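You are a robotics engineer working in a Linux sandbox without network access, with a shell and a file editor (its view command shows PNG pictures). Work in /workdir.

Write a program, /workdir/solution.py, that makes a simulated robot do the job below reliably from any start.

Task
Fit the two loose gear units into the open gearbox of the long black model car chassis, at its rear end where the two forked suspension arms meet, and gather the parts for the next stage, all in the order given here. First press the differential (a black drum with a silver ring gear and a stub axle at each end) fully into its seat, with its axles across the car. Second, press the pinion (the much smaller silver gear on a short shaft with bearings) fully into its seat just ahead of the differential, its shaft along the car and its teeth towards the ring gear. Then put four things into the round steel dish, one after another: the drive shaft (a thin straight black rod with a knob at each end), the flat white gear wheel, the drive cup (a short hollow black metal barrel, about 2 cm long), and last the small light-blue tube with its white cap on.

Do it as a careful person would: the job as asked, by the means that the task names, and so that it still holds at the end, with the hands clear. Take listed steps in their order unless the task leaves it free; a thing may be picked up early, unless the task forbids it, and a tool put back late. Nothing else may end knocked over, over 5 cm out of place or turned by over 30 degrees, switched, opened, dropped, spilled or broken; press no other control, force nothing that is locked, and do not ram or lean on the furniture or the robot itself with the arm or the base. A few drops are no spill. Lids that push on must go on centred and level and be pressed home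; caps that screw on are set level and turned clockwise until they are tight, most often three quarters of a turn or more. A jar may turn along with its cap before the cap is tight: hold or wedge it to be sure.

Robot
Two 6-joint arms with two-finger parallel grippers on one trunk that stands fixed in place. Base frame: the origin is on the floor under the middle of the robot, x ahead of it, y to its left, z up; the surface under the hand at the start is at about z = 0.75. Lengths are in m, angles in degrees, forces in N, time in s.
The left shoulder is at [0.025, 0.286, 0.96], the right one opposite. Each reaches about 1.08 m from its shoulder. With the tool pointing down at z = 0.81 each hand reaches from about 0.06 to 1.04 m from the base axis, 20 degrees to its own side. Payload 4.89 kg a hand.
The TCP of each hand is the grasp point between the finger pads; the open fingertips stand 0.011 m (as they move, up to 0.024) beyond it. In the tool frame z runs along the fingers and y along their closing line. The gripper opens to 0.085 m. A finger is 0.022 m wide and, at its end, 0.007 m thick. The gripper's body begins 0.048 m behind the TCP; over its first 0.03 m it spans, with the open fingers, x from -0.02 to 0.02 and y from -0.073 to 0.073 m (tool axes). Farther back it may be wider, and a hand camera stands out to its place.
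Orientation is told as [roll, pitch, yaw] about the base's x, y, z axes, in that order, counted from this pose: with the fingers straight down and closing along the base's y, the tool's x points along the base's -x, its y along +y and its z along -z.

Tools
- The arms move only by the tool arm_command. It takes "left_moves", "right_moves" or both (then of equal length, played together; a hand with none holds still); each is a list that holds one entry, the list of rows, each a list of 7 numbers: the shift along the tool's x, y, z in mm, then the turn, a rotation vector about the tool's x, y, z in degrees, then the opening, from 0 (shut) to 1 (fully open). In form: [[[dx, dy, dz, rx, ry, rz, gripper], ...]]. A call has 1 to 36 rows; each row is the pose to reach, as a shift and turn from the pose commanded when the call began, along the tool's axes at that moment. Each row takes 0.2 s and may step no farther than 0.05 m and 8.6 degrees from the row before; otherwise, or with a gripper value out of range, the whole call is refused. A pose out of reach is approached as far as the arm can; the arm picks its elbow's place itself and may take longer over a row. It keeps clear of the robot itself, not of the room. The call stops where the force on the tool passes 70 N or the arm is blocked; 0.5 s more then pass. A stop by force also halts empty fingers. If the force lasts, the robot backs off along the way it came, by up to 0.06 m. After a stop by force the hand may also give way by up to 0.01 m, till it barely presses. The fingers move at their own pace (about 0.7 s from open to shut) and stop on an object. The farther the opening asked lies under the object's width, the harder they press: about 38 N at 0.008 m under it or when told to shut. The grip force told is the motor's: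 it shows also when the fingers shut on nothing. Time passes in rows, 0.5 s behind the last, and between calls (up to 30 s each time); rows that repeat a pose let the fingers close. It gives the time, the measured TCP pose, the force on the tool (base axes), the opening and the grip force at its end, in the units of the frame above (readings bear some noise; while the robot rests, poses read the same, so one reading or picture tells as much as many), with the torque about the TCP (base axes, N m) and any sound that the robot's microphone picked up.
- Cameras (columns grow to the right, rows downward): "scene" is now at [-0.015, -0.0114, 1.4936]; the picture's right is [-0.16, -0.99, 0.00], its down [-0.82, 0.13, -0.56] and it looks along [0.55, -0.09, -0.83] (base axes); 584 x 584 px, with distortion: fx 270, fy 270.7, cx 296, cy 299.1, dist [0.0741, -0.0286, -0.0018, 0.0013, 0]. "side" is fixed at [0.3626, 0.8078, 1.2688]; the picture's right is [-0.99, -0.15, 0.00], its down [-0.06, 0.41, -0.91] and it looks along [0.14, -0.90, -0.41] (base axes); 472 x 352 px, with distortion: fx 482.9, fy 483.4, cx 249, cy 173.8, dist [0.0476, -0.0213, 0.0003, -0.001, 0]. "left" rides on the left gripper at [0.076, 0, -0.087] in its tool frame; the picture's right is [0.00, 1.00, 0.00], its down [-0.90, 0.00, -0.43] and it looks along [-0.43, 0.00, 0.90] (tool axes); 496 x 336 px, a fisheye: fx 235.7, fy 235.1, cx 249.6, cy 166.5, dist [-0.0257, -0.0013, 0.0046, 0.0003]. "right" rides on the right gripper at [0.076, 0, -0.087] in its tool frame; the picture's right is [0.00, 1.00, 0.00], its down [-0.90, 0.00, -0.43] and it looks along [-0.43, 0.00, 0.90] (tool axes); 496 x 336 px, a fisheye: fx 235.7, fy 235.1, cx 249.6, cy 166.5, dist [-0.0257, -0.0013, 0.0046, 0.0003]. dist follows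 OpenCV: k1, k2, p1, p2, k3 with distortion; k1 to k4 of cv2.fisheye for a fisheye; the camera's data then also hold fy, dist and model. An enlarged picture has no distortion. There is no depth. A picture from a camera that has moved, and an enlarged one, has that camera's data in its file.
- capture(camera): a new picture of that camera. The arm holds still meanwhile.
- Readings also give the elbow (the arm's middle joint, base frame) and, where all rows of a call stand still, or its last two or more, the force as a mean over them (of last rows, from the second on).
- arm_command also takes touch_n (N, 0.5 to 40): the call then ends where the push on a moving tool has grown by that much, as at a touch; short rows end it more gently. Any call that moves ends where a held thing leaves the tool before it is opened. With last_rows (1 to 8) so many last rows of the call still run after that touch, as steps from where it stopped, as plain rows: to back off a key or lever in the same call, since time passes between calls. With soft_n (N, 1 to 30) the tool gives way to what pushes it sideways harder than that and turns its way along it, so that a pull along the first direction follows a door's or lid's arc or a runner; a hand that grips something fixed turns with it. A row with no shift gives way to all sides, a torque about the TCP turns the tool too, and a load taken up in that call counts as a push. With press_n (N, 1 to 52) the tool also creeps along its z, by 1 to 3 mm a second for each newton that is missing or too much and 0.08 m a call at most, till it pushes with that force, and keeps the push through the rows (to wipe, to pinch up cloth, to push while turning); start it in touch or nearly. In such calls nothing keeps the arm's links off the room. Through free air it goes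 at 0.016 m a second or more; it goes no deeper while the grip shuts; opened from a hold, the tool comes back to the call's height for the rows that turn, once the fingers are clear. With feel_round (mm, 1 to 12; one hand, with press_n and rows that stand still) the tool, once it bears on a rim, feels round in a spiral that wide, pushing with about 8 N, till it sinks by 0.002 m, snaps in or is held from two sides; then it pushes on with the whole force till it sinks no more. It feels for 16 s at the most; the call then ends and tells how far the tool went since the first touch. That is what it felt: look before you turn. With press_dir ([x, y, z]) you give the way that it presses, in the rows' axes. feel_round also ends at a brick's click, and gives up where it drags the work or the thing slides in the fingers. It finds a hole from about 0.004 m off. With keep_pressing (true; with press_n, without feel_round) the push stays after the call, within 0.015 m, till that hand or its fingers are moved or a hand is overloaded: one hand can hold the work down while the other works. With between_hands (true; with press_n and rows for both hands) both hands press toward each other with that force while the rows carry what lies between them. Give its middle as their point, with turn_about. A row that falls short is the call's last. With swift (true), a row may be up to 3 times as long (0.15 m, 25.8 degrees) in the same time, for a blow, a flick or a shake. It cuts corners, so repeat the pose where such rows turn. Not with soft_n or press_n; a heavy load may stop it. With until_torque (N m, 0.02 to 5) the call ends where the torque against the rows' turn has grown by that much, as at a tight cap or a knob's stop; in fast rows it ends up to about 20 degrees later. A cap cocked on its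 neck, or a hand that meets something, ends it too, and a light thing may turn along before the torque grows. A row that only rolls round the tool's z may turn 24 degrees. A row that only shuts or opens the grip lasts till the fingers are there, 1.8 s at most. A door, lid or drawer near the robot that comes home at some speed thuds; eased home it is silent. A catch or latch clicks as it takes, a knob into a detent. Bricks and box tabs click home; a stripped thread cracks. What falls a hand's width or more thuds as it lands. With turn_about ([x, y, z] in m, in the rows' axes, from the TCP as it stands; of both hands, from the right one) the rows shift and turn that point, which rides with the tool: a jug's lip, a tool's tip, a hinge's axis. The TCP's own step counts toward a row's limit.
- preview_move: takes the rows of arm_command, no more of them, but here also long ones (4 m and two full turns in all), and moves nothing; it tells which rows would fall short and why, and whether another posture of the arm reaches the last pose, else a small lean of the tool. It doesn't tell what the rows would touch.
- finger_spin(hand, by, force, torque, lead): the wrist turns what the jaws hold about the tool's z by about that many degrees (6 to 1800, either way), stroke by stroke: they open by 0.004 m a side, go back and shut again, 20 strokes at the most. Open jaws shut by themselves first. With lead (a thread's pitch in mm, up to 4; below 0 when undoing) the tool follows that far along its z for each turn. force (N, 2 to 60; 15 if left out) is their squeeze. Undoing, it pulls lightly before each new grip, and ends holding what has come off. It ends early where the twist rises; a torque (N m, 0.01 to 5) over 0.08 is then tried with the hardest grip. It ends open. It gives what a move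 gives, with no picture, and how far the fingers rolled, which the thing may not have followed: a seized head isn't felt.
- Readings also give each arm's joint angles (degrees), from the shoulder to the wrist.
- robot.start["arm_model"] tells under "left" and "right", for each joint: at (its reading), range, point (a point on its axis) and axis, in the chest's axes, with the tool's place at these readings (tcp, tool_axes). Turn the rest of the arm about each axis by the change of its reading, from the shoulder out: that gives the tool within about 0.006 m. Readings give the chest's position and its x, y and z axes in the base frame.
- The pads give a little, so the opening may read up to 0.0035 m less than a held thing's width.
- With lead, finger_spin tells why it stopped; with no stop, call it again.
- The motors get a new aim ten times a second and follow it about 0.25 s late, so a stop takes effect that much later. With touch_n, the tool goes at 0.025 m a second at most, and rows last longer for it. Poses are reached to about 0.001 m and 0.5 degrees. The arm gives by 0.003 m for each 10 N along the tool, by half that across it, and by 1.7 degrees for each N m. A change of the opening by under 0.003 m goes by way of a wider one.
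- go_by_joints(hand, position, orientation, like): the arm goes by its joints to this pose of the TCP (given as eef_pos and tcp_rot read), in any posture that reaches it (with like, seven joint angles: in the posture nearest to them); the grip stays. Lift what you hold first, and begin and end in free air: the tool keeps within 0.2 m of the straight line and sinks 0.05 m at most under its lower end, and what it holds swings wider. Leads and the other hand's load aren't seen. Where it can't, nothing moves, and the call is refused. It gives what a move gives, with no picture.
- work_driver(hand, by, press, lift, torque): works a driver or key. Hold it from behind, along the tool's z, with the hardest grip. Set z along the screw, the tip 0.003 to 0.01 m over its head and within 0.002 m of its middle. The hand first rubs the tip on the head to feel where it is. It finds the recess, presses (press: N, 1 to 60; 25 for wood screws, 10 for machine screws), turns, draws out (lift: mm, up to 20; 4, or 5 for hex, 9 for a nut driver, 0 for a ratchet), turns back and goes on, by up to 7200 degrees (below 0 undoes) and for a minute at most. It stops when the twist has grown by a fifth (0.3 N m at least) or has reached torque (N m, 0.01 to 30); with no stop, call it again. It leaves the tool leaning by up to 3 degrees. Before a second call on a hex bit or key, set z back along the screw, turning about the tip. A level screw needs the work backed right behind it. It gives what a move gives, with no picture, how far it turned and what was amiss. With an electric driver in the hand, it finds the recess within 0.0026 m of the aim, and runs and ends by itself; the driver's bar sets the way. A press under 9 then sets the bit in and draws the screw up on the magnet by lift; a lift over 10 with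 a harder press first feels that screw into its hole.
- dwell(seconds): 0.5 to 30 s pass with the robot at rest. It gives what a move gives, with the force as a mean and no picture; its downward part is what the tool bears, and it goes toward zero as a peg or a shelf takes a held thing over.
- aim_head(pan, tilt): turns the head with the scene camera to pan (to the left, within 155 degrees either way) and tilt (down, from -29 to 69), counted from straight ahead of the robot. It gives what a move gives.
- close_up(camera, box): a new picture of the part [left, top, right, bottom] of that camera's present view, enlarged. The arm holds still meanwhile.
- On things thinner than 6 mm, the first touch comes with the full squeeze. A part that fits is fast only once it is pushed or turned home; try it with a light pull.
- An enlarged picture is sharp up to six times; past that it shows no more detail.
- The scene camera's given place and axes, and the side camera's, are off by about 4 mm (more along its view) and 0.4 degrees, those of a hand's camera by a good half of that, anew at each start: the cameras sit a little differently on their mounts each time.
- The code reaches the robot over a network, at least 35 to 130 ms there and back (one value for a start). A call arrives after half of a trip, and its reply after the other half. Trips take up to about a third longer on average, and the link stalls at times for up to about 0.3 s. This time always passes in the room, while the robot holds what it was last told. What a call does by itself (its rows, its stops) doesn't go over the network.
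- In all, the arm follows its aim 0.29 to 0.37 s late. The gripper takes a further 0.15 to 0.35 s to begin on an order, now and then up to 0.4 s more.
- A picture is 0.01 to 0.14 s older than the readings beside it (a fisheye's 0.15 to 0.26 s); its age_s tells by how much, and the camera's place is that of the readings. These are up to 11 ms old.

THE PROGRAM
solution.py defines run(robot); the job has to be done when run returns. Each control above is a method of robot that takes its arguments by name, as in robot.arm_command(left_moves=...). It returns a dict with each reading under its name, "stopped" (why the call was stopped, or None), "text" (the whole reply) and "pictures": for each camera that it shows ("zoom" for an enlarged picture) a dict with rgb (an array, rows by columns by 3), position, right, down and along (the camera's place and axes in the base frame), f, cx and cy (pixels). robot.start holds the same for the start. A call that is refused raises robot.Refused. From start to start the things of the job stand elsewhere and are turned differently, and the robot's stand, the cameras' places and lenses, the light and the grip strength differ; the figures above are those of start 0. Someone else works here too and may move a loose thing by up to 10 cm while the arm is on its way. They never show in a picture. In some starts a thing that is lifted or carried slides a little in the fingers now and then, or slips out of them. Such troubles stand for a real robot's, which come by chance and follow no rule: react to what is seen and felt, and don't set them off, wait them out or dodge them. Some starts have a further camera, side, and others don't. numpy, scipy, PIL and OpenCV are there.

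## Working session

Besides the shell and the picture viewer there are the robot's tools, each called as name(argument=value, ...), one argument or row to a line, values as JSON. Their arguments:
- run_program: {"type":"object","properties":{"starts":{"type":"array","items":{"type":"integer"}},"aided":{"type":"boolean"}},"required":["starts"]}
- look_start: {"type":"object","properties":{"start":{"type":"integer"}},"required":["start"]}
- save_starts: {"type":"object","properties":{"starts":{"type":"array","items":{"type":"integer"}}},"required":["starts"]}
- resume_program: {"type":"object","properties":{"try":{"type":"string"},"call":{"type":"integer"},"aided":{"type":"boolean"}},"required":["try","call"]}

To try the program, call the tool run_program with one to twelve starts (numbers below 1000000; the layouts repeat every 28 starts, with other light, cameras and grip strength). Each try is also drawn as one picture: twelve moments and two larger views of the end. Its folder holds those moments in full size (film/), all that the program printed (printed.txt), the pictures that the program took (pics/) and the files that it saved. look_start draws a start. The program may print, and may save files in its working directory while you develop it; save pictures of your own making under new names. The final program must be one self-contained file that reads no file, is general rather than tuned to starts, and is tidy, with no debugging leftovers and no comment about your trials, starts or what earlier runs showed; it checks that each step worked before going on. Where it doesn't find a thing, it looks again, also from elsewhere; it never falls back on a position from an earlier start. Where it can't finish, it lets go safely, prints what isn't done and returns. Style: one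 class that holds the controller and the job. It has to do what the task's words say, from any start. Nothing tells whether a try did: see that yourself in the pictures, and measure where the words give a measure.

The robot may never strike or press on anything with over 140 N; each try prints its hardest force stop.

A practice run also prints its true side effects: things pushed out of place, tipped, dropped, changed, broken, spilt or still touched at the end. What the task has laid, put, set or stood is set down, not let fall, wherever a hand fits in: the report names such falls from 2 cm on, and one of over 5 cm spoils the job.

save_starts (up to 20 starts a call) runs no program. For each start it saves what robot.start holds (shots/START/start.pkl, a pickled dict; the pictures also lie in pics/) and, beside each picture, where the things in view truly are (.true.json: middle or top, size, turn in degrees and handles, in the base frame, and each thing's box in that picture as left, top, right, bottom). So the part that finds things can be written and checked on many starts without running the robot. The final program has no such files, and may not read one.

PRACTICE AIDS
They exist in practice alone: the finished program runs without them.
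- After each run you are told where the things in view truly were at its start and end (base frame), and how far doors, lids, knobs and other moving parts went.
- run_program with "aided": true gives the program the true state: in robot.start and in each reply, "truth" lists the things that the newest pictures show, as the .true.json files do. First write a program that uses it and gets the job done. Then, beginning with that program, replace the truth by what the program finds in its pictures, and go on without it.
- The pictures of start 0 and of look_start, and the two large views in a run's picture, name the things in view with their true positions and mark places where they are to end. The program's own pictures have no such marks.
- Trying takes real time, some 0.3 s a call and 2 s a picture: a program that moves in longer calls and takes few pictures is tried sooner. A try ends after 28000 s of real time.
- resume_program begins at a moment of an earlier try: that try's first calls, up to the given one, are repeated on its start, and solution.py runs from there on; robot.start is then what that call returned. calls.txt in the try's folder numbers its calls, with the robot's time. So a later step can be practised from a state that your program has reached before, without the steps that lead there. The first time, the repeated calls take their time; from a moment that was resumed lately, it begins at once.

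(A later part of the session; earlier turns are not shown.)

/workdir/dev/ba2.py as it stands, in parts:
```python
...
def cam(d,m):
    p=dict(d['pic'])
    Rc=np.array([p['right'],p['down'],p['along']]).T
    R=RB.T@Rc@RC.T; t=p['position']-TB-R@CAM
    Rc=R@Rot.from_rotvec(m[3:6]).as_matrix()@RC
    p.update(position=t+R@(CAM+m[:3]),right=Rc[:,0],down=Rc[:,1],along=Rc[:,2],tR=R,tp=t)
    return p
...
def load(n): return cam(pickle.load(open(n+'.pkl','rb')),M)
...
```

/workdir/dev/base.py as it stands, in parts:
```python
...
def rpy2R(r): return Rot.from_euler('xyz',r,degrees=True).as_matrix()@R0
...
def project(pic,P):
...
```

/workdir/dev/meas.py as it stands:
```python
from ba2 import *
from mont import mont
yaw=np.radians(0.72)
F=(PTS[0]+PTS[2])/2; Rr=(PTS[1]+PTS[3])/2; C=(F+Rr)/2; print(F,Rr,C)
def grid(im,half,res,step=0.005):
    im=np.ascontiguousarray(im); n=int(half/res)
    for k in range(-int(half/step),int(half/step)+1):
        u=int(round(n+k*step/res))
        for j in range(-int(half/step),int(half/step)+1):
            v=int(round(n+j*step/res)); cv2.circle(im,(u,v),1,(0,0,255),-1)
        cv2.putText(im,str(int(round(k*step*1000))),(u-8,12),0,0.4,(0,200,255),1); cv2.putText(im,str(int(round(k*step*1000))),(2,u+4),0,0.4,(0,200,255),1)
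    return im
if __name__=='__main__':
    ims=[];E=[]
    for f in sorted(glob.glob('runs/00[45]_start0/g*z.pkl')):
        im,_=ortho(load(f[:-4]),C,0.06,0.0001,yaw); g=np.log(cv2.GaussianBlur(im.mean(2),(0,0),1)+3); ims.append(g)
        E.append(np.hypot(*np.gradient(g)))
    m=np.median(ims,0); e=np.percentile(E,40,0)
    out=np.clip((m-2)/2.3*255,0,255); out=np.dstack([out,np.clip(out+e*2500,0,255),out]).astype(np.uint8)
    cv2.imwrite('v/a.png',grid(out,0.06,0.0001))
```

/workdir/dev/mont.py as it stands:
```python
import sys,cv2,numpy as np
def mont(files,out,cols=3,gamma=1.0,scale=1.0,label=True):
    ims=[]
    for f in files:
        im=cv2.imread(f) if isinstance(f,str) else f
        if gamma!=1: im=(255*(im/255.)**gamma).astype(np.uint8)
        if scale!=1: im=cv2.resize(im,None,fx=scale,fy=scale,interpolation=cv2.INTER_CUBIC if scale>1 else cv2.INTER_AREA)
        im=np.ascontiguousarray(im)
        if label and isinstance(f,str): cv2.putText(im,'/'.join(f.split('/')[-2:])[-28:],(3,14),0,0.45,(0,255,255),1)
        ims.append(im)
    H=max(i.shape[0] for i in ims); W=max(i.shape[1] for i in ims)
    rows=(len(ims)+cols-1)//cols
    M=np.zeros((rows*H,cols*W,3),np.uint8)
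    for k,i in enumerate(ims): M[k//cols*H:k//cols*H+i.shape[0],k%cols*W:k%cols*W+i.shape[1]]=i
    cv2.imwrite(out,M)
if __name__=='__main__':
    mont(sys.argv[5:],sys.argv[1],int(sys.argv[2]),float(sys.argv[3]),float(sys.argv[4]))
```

View /workdir/v/a.png

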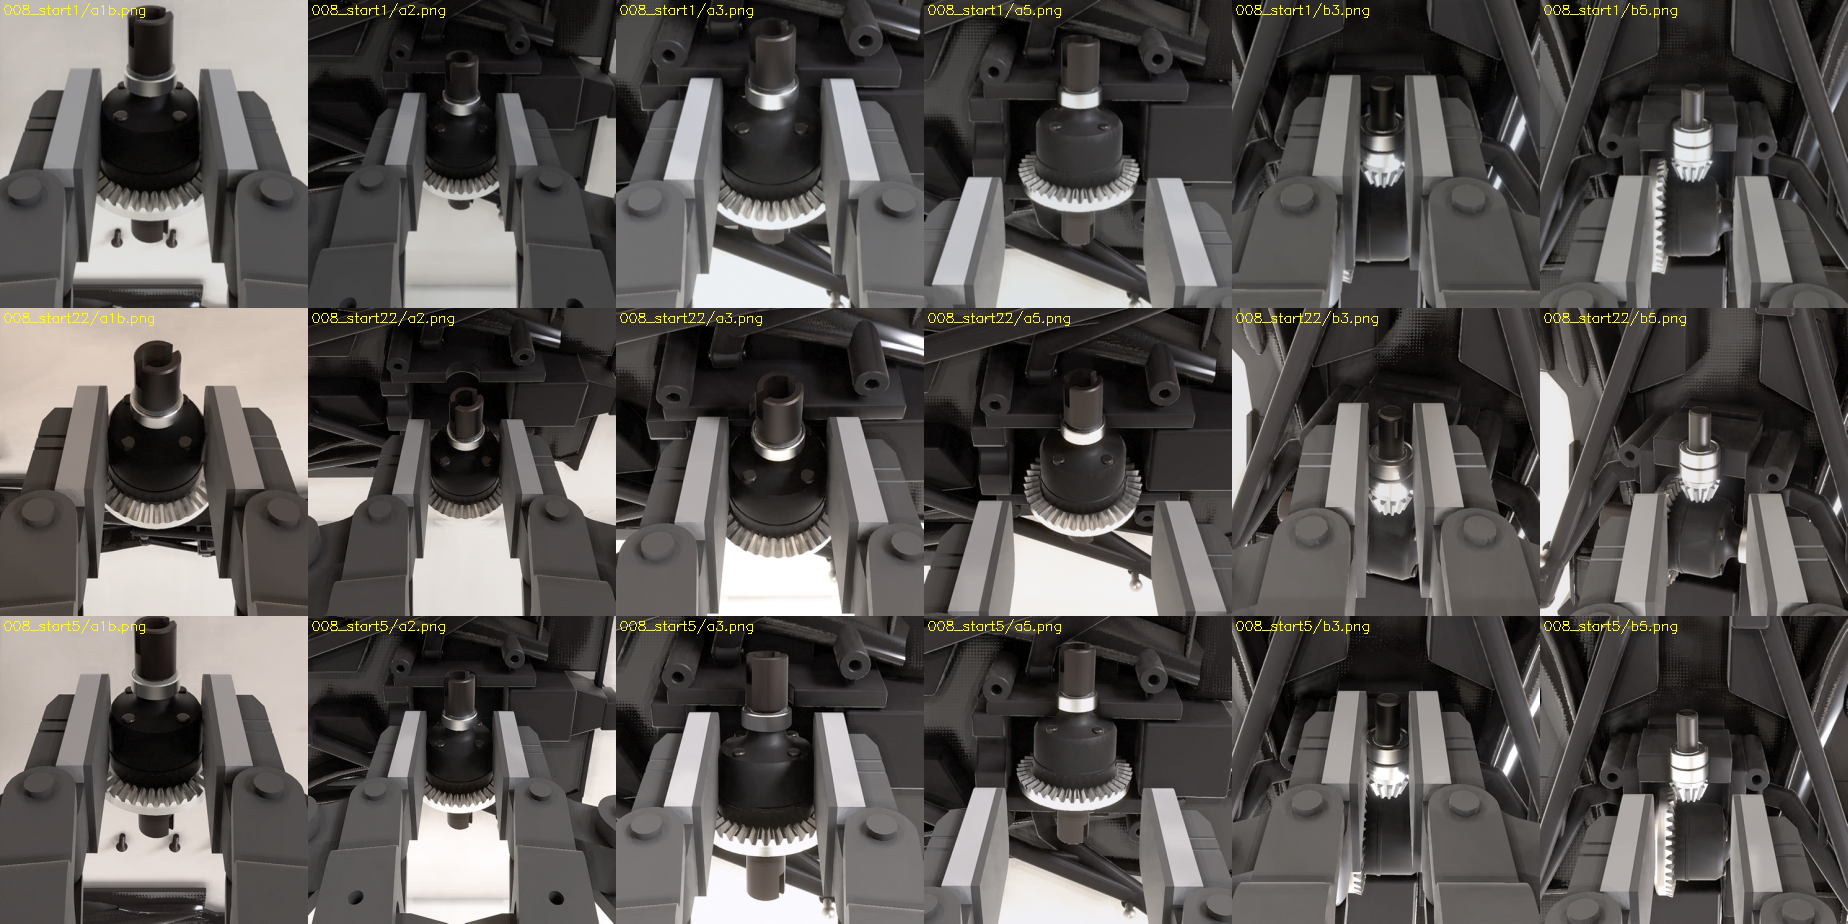

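View /workdir/v/b.png

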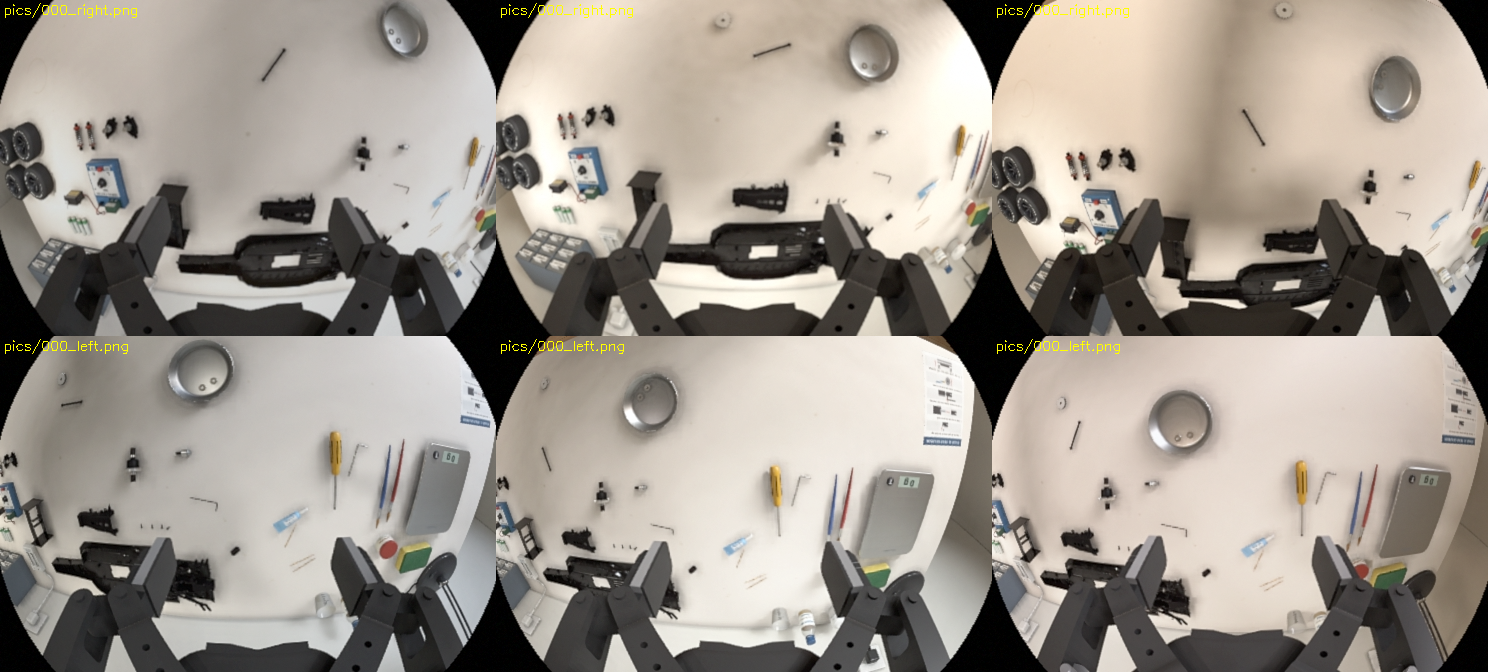

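```bash
cd /workdir; cat dev/ba2.py; cat dev/meas2.py | head -40; python3 - <<'E'
import json
for t in json.load(open('/workdir/runs/009_start1/head.json'))+json.load(open('/workdir/runs/009_start1/dish_w.json'))+json.load(open('/workdir/runs/009_start1/shaft_w.json'))+json.load(open('/workdir/runs/009_start1/gear_t.json')):
    if any(k in t['name'] for k in('tube','cup','dish','shaft','spur','chassis','washer','cap')): print(t)
E
```

```text
import sys; sys.path.insert(0,'dev')
from base import *
import glob
from scipy.optimize import least_squares
from scipy import ndimage as ni
np.set_printoptions(precision=3,suppress=True,linewidth=200)
a=np.arctan2(0.4305,0.9026)
RC=np.array([[0,1,0],[-np.cos(a),0,-np.sin(a)],[-np.sin(a),0,np.cos(a)]]).T
A=[];bb=[];b2=[]
for f in glob.glob('runs/00[45]_start0/*z.pkl'):
    d=pickle.load(open(f,'rb')); p=d['pic']; R=rpy2R(d['read']['right_tcp_rot']); t=np.array(d['read']['right_eef_pos'])
    A.append(np.hstack([np.eye(3),R])); bb.append(p['position']-t)
    Rc=np.array([p['right'],p['down'],p['along']]).T
    b2.append(Rot.from_matrix(Rc@(R@RC).T).as_rotvec())
A=np.vstack(A); bb=np.concatenate(bb); b2=np.concatenate(b2)
x=np.linalg.lstsq(A,bb,rcond=None)[0]; TB=x[:3]; CAM=x[3:]
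if __name__=='__main__': print('bias, nominal',x*1000,(A@x-bb).std()*1000)
x=np.linalg.lstsq(A,b2,rcond=None)[0]; RB=Rot.from_rotvec(x[:3]).as_matrix()
if __name__=='__main__': print('rot bias, nominal',np.degrees(x),np.degrees((A@x-b2).std()))
def cam(d,m):
    p=dict(d['pic'])
    Rc=np.array([p['right'],p['down'],p['along']]).T
    R=RB.T@Rc@RC.T; t=p['position']-TB-R@CAM
    Rc=R@Rot.from_rotvec(m[3:6]).as_matrix()@RC
    p.update(position=t+R@(CAM+m[:3]),right=Rc[:,0],down=Rc[:,1],along=Rc[:,2],tR=R,tp=t)
    return p
def ortho(p,c,half,res,yaw=0):
    n=int(half/res); g=np.arange(-n,n+1)*res; X,Y=np.meshgrid(g,g,indexing='ij'); cs,sn=np.cos(yaw),np.sin(yaw)
    P=np.stack([c[0]+cs*X-sn*Y,c[1]+sn*X+cs*Y,c[2]+0*X],-1); uv=project(p,P).astype(np.float32)
    return cv2.remap(p['rgb'].astype(np.float32),uv[...,0],uv[...,1],cv2.INTER_LINEAR),P
def hole(p,c):
    c=np.array(c)
    for it in range(4):
        im,P=ortho(p,c,0.004,0.00005); g=im.mean(2); d=np.linalg.norm(P-c,axis=-1)
        ring=np.median(g[(d>0.002)&(d<0.0028)])
        w=np.clip((ring*0.85-g)/(ring*0.25),0,1)*(d<(0.0028 if it<1 else 0.0022))
        c=(P*w[...,None]).sum((0,1))/w.sum()
    return project(p,c),np.sqrt(w.sum()/np.pi)*0.05
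M=np.r_[np.array([1.94,-.17,-2.67])/1000,np.radians([.217,.079,-.04])]
PTS=np.array([[871.5223,-58.0434,781.9657],[866.9925,-14.3823,781.9223],[914.2565,-57.5361,781.8789],[917.695,-13.7313,781.8653]])/1000
for it in range(2):
    V=[]
    for f in sorted(glob.glob('runs/00[45]_start0/g*z.pkl')):
        d=pickle.load(open(f,'rb')); p=cam(d,M); o=[hole(p,c) for c in PTS]
        uv=np.array([q[0] for q in o]); rr=np.array([q[1] for q in o]); ok=(abs(rr-1.45)<0.25)
        V.append((d,np.nan_to_num(uv),ok))
        if __name__=='__main__' and it: print(f,rr,(uv-project(p,PTS)).ravel())
    def res(x): return np.concatenate([(project(cam(d,x),x[6:].reshape(4,3))-uv)[ok].ravel() for d,uv,ok in V])
    r=least_squares(res,np.r_[M,PTS.ravel()],x_scale=0.001,loss='soft_l1'); M=r.x[:6]; PTS=r.x[6:].reshape(4,3)
    if __name__=='__main__':
        print(r.fun.std(),M[:3]*1000,np.degrees(M[3:6])); print(PTS*1000)
        print('sd',np.sqrt(np.diag(np.linalg.inv(r.jac.T@r.jac)))*r.fun.std()*1000)
def load(n): return cam(pickle.load(open(n+'.pkl','rb')),M)
def tri(o):
    f=lambda P: np.concatenate([project(load(n),P)-np.array(uv) for n,uv in o])
    r=least_squares(f,[.8,0,.76],x_scale=.001); return r.x,r.fun.std()
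from meas import *
def axial(p,c,ax,half,res):
    ax=np.array(ax)/np.linalg.norm(ax); v=np.cross(ax,p['position']-c); v/=np.linalg.norm(v)
    n=int(half/res); g=np.arange(-n,n+1)*res; X,Y=np.meshgrid(g,g,indexing='ij')
    uv=project(p,c+X[...,None]*v+Y[...,None]*ax).astype(np.float32)
    im=cv2.remap(p['rgb'],uv[...,0],uv[...,1],cv2.INTER_CUBIC)[...,::-1]
    return grid((255*(im/255)**0.8).astype(np.uint8),half,res)
if __name__=='__main__':
    t=np.radians(17)
    c=np.array([0.6137,-0.1,0.7642])
    a=[axial(load(f'runs/004_start0/d{i}z'),c,[np.cos(t),0,np.sin(t)],0.036,0.0001)[:560] for i in(0,4)]
    b=[axial(load(f'runs/004_start0/p{i}z'),np.array([0.6,0,0.7555]),[0,1,0],0.018,0.00005)[:560] for i in(1,5)]
    mont(a+b,'v/a.png',2)
{'name': 'model car chassis', 'centre': [0.893, -0.221, 0.766], 'size': [0.185, 0.508, 0.032], 'yaw': -179.0, 'tilt': 0, 'foot_top_z': [0.75, 0.782]}
{'name': 'drive shaft', 'centre': [0.472, -0.268, 0.753], 'size': [0.064, 0.01, 0.006], 'yaw': -33.0, 'tilt': 0, 'foot_top_z': [0.75, 0.756]}
{'name': 'steel parts dish', 'centre': [0.376, -0.036, 0.76], 'size': [0.104, 0.101, 0.021], 'yaw': 151.0, 'tilt': 0, 'foot_top_z': [0.75, 0.771]}
{'name': 'spur gear', 'centre': [0.331, -0.192, 0.752], 'size': [0.024, 0.024, 0.005], 'yaw': 63.0, 'tilt': 0, 'foot_top_z': [0.75, 0.755]}
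{'name': 'drive cup', 'centre': [0.804, 0.082, 0.756], 'size': [0.012, 0.012, 0.018], 'yaw': 47.0, 'tilt': 90, 'foot_top_z': [0.748, 0.765]}
{'name': 'thread lock tube', 'centre': [0.729, 0.188, 0.756], 'size': [0.022, 0.014, 0.07], 'yaw': 39.0, 'tilt': 86, 'foot_top_z': [0.744, 0.769]}
{'name': 'model car chassis', 'centre': [0.893, -0.221, 0.766], 'size': [0.185, 0.508, 0.032], 'yaw': -179.0, 'tilt': 0, 'foot_top_z': [0.75, 0.782]}
{'name': 'drive shaft', 'centre': [0.472, -0.268, 0.753], 'size': [0.064, 0.01, 0.006], 'yaw': -33.0, 'tilt': 0, 'foot_top_z': [0.75, 0.756]}
{'name': 'steel parts dish', 'centre': [0.376, -0.036, 0.76], 'size': [0.104, 0.101, 0.021], 'yaw': 151.0, 'tilt': 0, 'foot_top_z': [0.75, 0.771]}
{'name': 'spur gear', 'centre': [0.331, -0.192, 0.752], 'size': [0.024, 0.024, 0.005], 'yaw': 63.0, 'tilt': 0, 'foot_top_z': [0.75, 0.755]}
{'name': 'drive cup', 'centre': [0.804, 0.082, 0.756], 'size': [0.012, 0.012, 0.018], 'yaw': 47.0, 'tilt': 90, 'foot_top_z': [0.748, 0.765]}
{'name': 'thread lock tube', 'centre': [0.729, 0.188, 0.756], 'size': [0.022, 0.014, 0.07], 'yaw': 39.0, 'tilt': 86, 'foot_top_z': [0.744, 0.769]}
{'name': 'steel washer', 'centre': [0.4, -0.046, 0.755], 'size': [0.011, 0.013, 0.001], 'yaw': -169.0, 'tilt': 0, 'foot_top_z': [0.754, 0.755]}
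{'name': 'steel washer', 'centre': [0.387, -0.062, 0.755], 'size': [0.011, 0.013, 0.001], 'yaw': 151.0, 'tilt': 0, 'foot_top_z': [0.754, 0.755]}
{'name': 'pinion shaft', 'centre': [0.6, 0.001, 0.756], 'moves': 'turns', 'axis': [0.0, -1.0, 0.0], 'pivot': [0.6, -0.015, 0.756], 'now': -0.0, 'shut_open': [0.0, 360.0]}
{'name': 'model car chassis', 'centre': [0.893, -0.221, 0.766], 'size': [0.185, 0.508, 0.032], 'yaw': -179.0, 'tilt': 0, 'foot_top_z': [0.75, 0.782]}
{'name': 'drive shaft', 'centre': [0.472, -0.268, 0.753], 'size': [0.064, 0.01, 0.006], 'yaw': -33.0, 'tilt': 0, 'foot_top_z': [0.75, 0.756]}
{'name': 'steel parts dish', 'centre': [0.376, -0.036, 0.76], 'size': [0.104, 0.101, 0.021], 'yaw': 151.0, 'tilt': 0, 'foot_top_z': [0.75, 0.771]}
{'name': 'spur gear', 'centre': [0.331, -0.192, 0.752], 'size': [0.024, 0.024, 0.005], 'yaw': 63.0, 'tilt': 0, 'foot_top_z': [0.75, 0.755]}
{'name': 'drive cup', 'centre': [0.804, 0.082, 0.756], 'size': [0.012, 0.012, 0.018], 'yaw': 47.0, 'tilt': 90, 'foot_top_z': [0.748, 0.765]}
{'name': 'thread lock tube', 'centre': [0.729, 0.188, 0.756], 'size': [0.022, 0.014, 0.07], 'yaw': 39.0, 'tilt': 86, 'foot_top_z': [0.744, 0.769]}
{'name': 'steel washer', 'centre': [0.387, -0.062, 0.755], 'size': [0.011, 0.013, 0.001], 'yaw': 151.0, 'tilt': 0, 'foot_top_z': [0.754, 0.755]}
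{'name': 'steel washer', 'centre': [0.4, -0.046, 0.755], 'size': [0.011, 0.013, 0.001], 'yaw': -169.0, 'tilt': 0, 'foot_top_z': [0.754, 0.755]}
{'name': 'pinion shaft', 'centre': [0.6, 0.001, 0.756], 'moves': 'turns', 'axis': [0.0, -1.0, 0.0], 'pivot': [0.6, -0.015, 0.756], 'now': -0.0, 'shut_open': [0.0, 360.0]}
{'name': 'model car chassis', 'centre': [0.893, -0.221, 0.766], 'size': [0.185, 0.508, 0.032], 'yaw': -179.0, 'tilt': 0, 'foot_top_z': [0.75, 0.782]}
{'name': 'drive shaft', 'centre': [0.472, -0.268, 0.753], 'size': [0.064, 0.01, 0.006], 'yaw': -33.0, 'tilt': 0, 'foot_top_z': [0.75, 0.756]}
{'name': 'steel parts dish', 'centre': [0.376, -0.036, 0.76], 'size': [0.104, 0.101, 0.021], 'yaw': 151.0, 'tilt': 0, 'foot_top_z': [0.75, 0.771]}
{'name': 'spur gear', 'centre': [0.331, -0.192, 0.752], 'size': [0.024, 0.024, 0.005], 'yaw': 63.0, 'tilt': 0, 'foot_top_z': [0.75, 0.755]}
{'name': 'drive cup', 'centre': [0.804, 0.082, 0.756], 'size': [0.012, 0.012, 0.018], 'yaw': 47.0, 'tilt': 90, 'foot_top_z': [0.748, 0.765]}
{'name': 'thread lock tube', 'centre': [0.729, 0.188, 0.756], 'size': [0.022, 0.014, 0.07], 'yaw': 39.0, 'tilt': 86, 'foot_top_z': [0.744, 0.769]}
{'name': 'steel washer', 'centre': [0.387, -0.062, 0.755], 'size': [0.011, 0.013, 0.001], 'yaw': 151.0, 'tilt': 0, 'foot_top_z': [0.754, 0.755]}
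{'name': 'steel washer', 'centre': [0.4, -0.046, 0.755], 'size': [0.011, 0.013, 0.001], 'yaw': -169.0, 'tilt': 0, 'foot_top_z': [0.754, 0.755]}
```

```bash
cd /workdir; python3 dev/ba2.py | grep -v runs/; cat > dev/t1.py <<'E'
import sys; sys.path.insert(0,'dev')
from base import *
np.set_printoptions(precision=2,suppress=True,linewidth=200)
a=np.arctan2(0.4305,0.9026)
RC=np.array([[0,1,0],[-np.cos(a),0,-np.sin(a)],[-np.sin(a),0,np.cos(a)]]).T
L=[]
for i in range(28):
    s=pickle.load(open(f'shots/{i}/start.pkl','rb'))
    row=[]
    for h in('left','right'):
        p=s['pictures'][h]; R=rpy2R(s[h+'_tcp_rot']); t=np.array(s[h+'_eef_pos'])
        Rc=np.array([p['right'],p['down'],p['along']]).T
        row+=[*(p['position']-t-R@[0.0757,0,-0.087])*1000,*Rot.from_matrix(Rc@(R@RC).T).as_rotvec(degrees=True)]
    L.append(row)
L=np.array(L); print(L[:6]); print(L.mean(0)); print(L.std(0))
print({k:v for k,v in p.items() if k!='rgb'})
print(s['arm_model']['right'])
E
python3 dev/t1.py
```

```text
bias, nominal [  0.747   0.674  -0.949  75.669   0.014 -87.042] 0.15528538892246765
rot bias, nominal [-0.062 -0.011  0.014  0.     0.019  0.005] 0.02799143347752467
0.5400864809231573 [ 2.683 -0.183 -3.377] [ 0.222 -0.024 -0.004]
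[[871.452 -58.181 781.728]
 [866.903 -14.21  781.714]
 [914.481 -57.649 781.711]
 [917.931 -13.557 781.734]]
sd [0.081 0.084 0.105 0.494 0.497 0.399 0.034 0.031 0.081 0.034 0.031 0.081 0.038 0.033 0.086 0.038 0.033 0.088]
0.5470647946609231 [ 2.679 -0.166 -3.394] [ 0.229 -0.022 -0.002]
[[871.436 -58.173 781.765]
 [866.912 -14.221 781.703]
 [914.48  -57.654 781.72 ]
 [917.93  -13.56  781.742]]
sd [0.085 0.087 0.108 0.513 0.512 0.42  0.038 0.033 0.087 0.039 0.035 0.083 0.039 0.034 0.088 0.039 0.034 0.09 ]
[[-0.7   1.    0.3  -0.09  0.   -0.02  0.7   0.7  -0.9  -0.07 -0.01 -0.03]
 [-0.2   1.    0.2  -0.03  0.06 -0.09  0.4   0.   -1.3  -0.04  0.05 -0.08]
 [ 0.9   0.5  -0.1  -0.01 -0.   -0.1   0.3  -1.1  -1.    0.02 -0.01 -0.12]
 [ 0.7   1.1  -0.    0.02  0.03  0.15  0.8  -0.4  -0.9   0.02  0.04  0.13]
 [-0.4   1.   -0.   -0.02 -0.08 -0.05  1.1   0.2  -0.8  -0.02 -0.08 -0.06]
 [-0.1  -0.9   0.1   0.02  0.03  0.07 -1.   -0.2  -1.1   0.02  0.03  0.07]]
[ 0.01  0.25  0.11 -0.01  0.   -0.01  0.16 -0.01 -0.84 -0.01 -0.   -0.  ]
[0.7  0.64 0.15 0.05 0.05 0.07 0.64 0.71 0.19 0.04 0.06 0.06]
{'position': array([ 0.55, -0.34,  1.09]), 'right': array([0., 1., 0.]), 'down': array([ 0.9 , -0.  ,  0.43]), 'along': array([ 0.43, -0.  , -0.9 ]), 'f': 235.7, 'cx': 249.6, 'cy': 166.5, 'fy': 235.1, 'dist': array([-0.03, -0.  ,  0.  ,  0.  ]), 'model': 'fisheye', 'age_s': 0.231}
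{'at': [-5.84, 11.23, 0.0, 97.53, 108.77, 90.01, -5.83], 'range': [[-170.0, 170.0], [-95.0, 112.0], [0.0, 0.0], [2.0, 164.0], [-66.0, 273.0], [-170.0, 170.0], [-175.0, 175.0]], 'point': [[0.06, -0.42, 0.0], [0.074, -0.2827, 0.0], [0.074, -0.2827, 0.0], [0.1431, -0.4215, 0.4169], [0.5123, -0.4592, 0.2908], [0.5252, -0.3329, 0.2908], [0.6247, -0.343, 0.1908]], 'axis': [[0.0, 0.0, 1.0], [0.1017, 0.9948, 0.0], [0.0, 0.0, 0.0], [0.1017, 0.9948, 0.0], [-0.1017, -0.9948, 0.0], [-0.9948, 0.1017, -0.0001], [0.0001, -0.0002, -1.0]], 'slides': [False, False, False, False, False, False, False], 'tcp': [0.6247, -0.3431, 0.0487], 'tool_axes': [[-1.0, 0.0002, -0.0001], [0.0002, 1.0, -0.0002], [0.0001, -0.0002, -1.0]]}
```

```bash
cd /workdir; cat > dev/t2.py <<'E'
import sys; sys.path.insert(0,'dev')
from ba2 import *
from mont import mont
def tip(w): return 0.0241-0.057+np.sqrt(0.057**2-(w/2-0.0055)**2)
ims=[]
for n in('f100z','f60z','f0z'):
    f=glob.glob(f'runs/00[45]_start0/{n}.pkl')[0]
    d=pickle.load(open(f,'rb')); p=cam(d,M); w=d['read']['right_width']; print(w,p['f'])
    im=cv2.resize(np.ascontiguousarray((255*(p['rgb'][...,::-1]/255)**0.7).astype(np.uint8)),None,fx=2,fy=2)
    for sg in(1,-1):
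        for x in(-.011,.011):
            for y in(0,.0075):
                for z in(0,.006,.0375):
                    u=project(p,p['tp']+p['tR']@[x,sg*(w/2+y),tip(w)-z])*2+.5
                    cv2.circle(im,tuple(int(round(v)) for v in u),2,(0,0,255),-1)
    ims.append(im)
mont(ims[:2],'v/a.png',2)
E
python3 dev/t2.py
```

```text
0.0852 306.8
0.0511 496.0
0.0 1350.1
```

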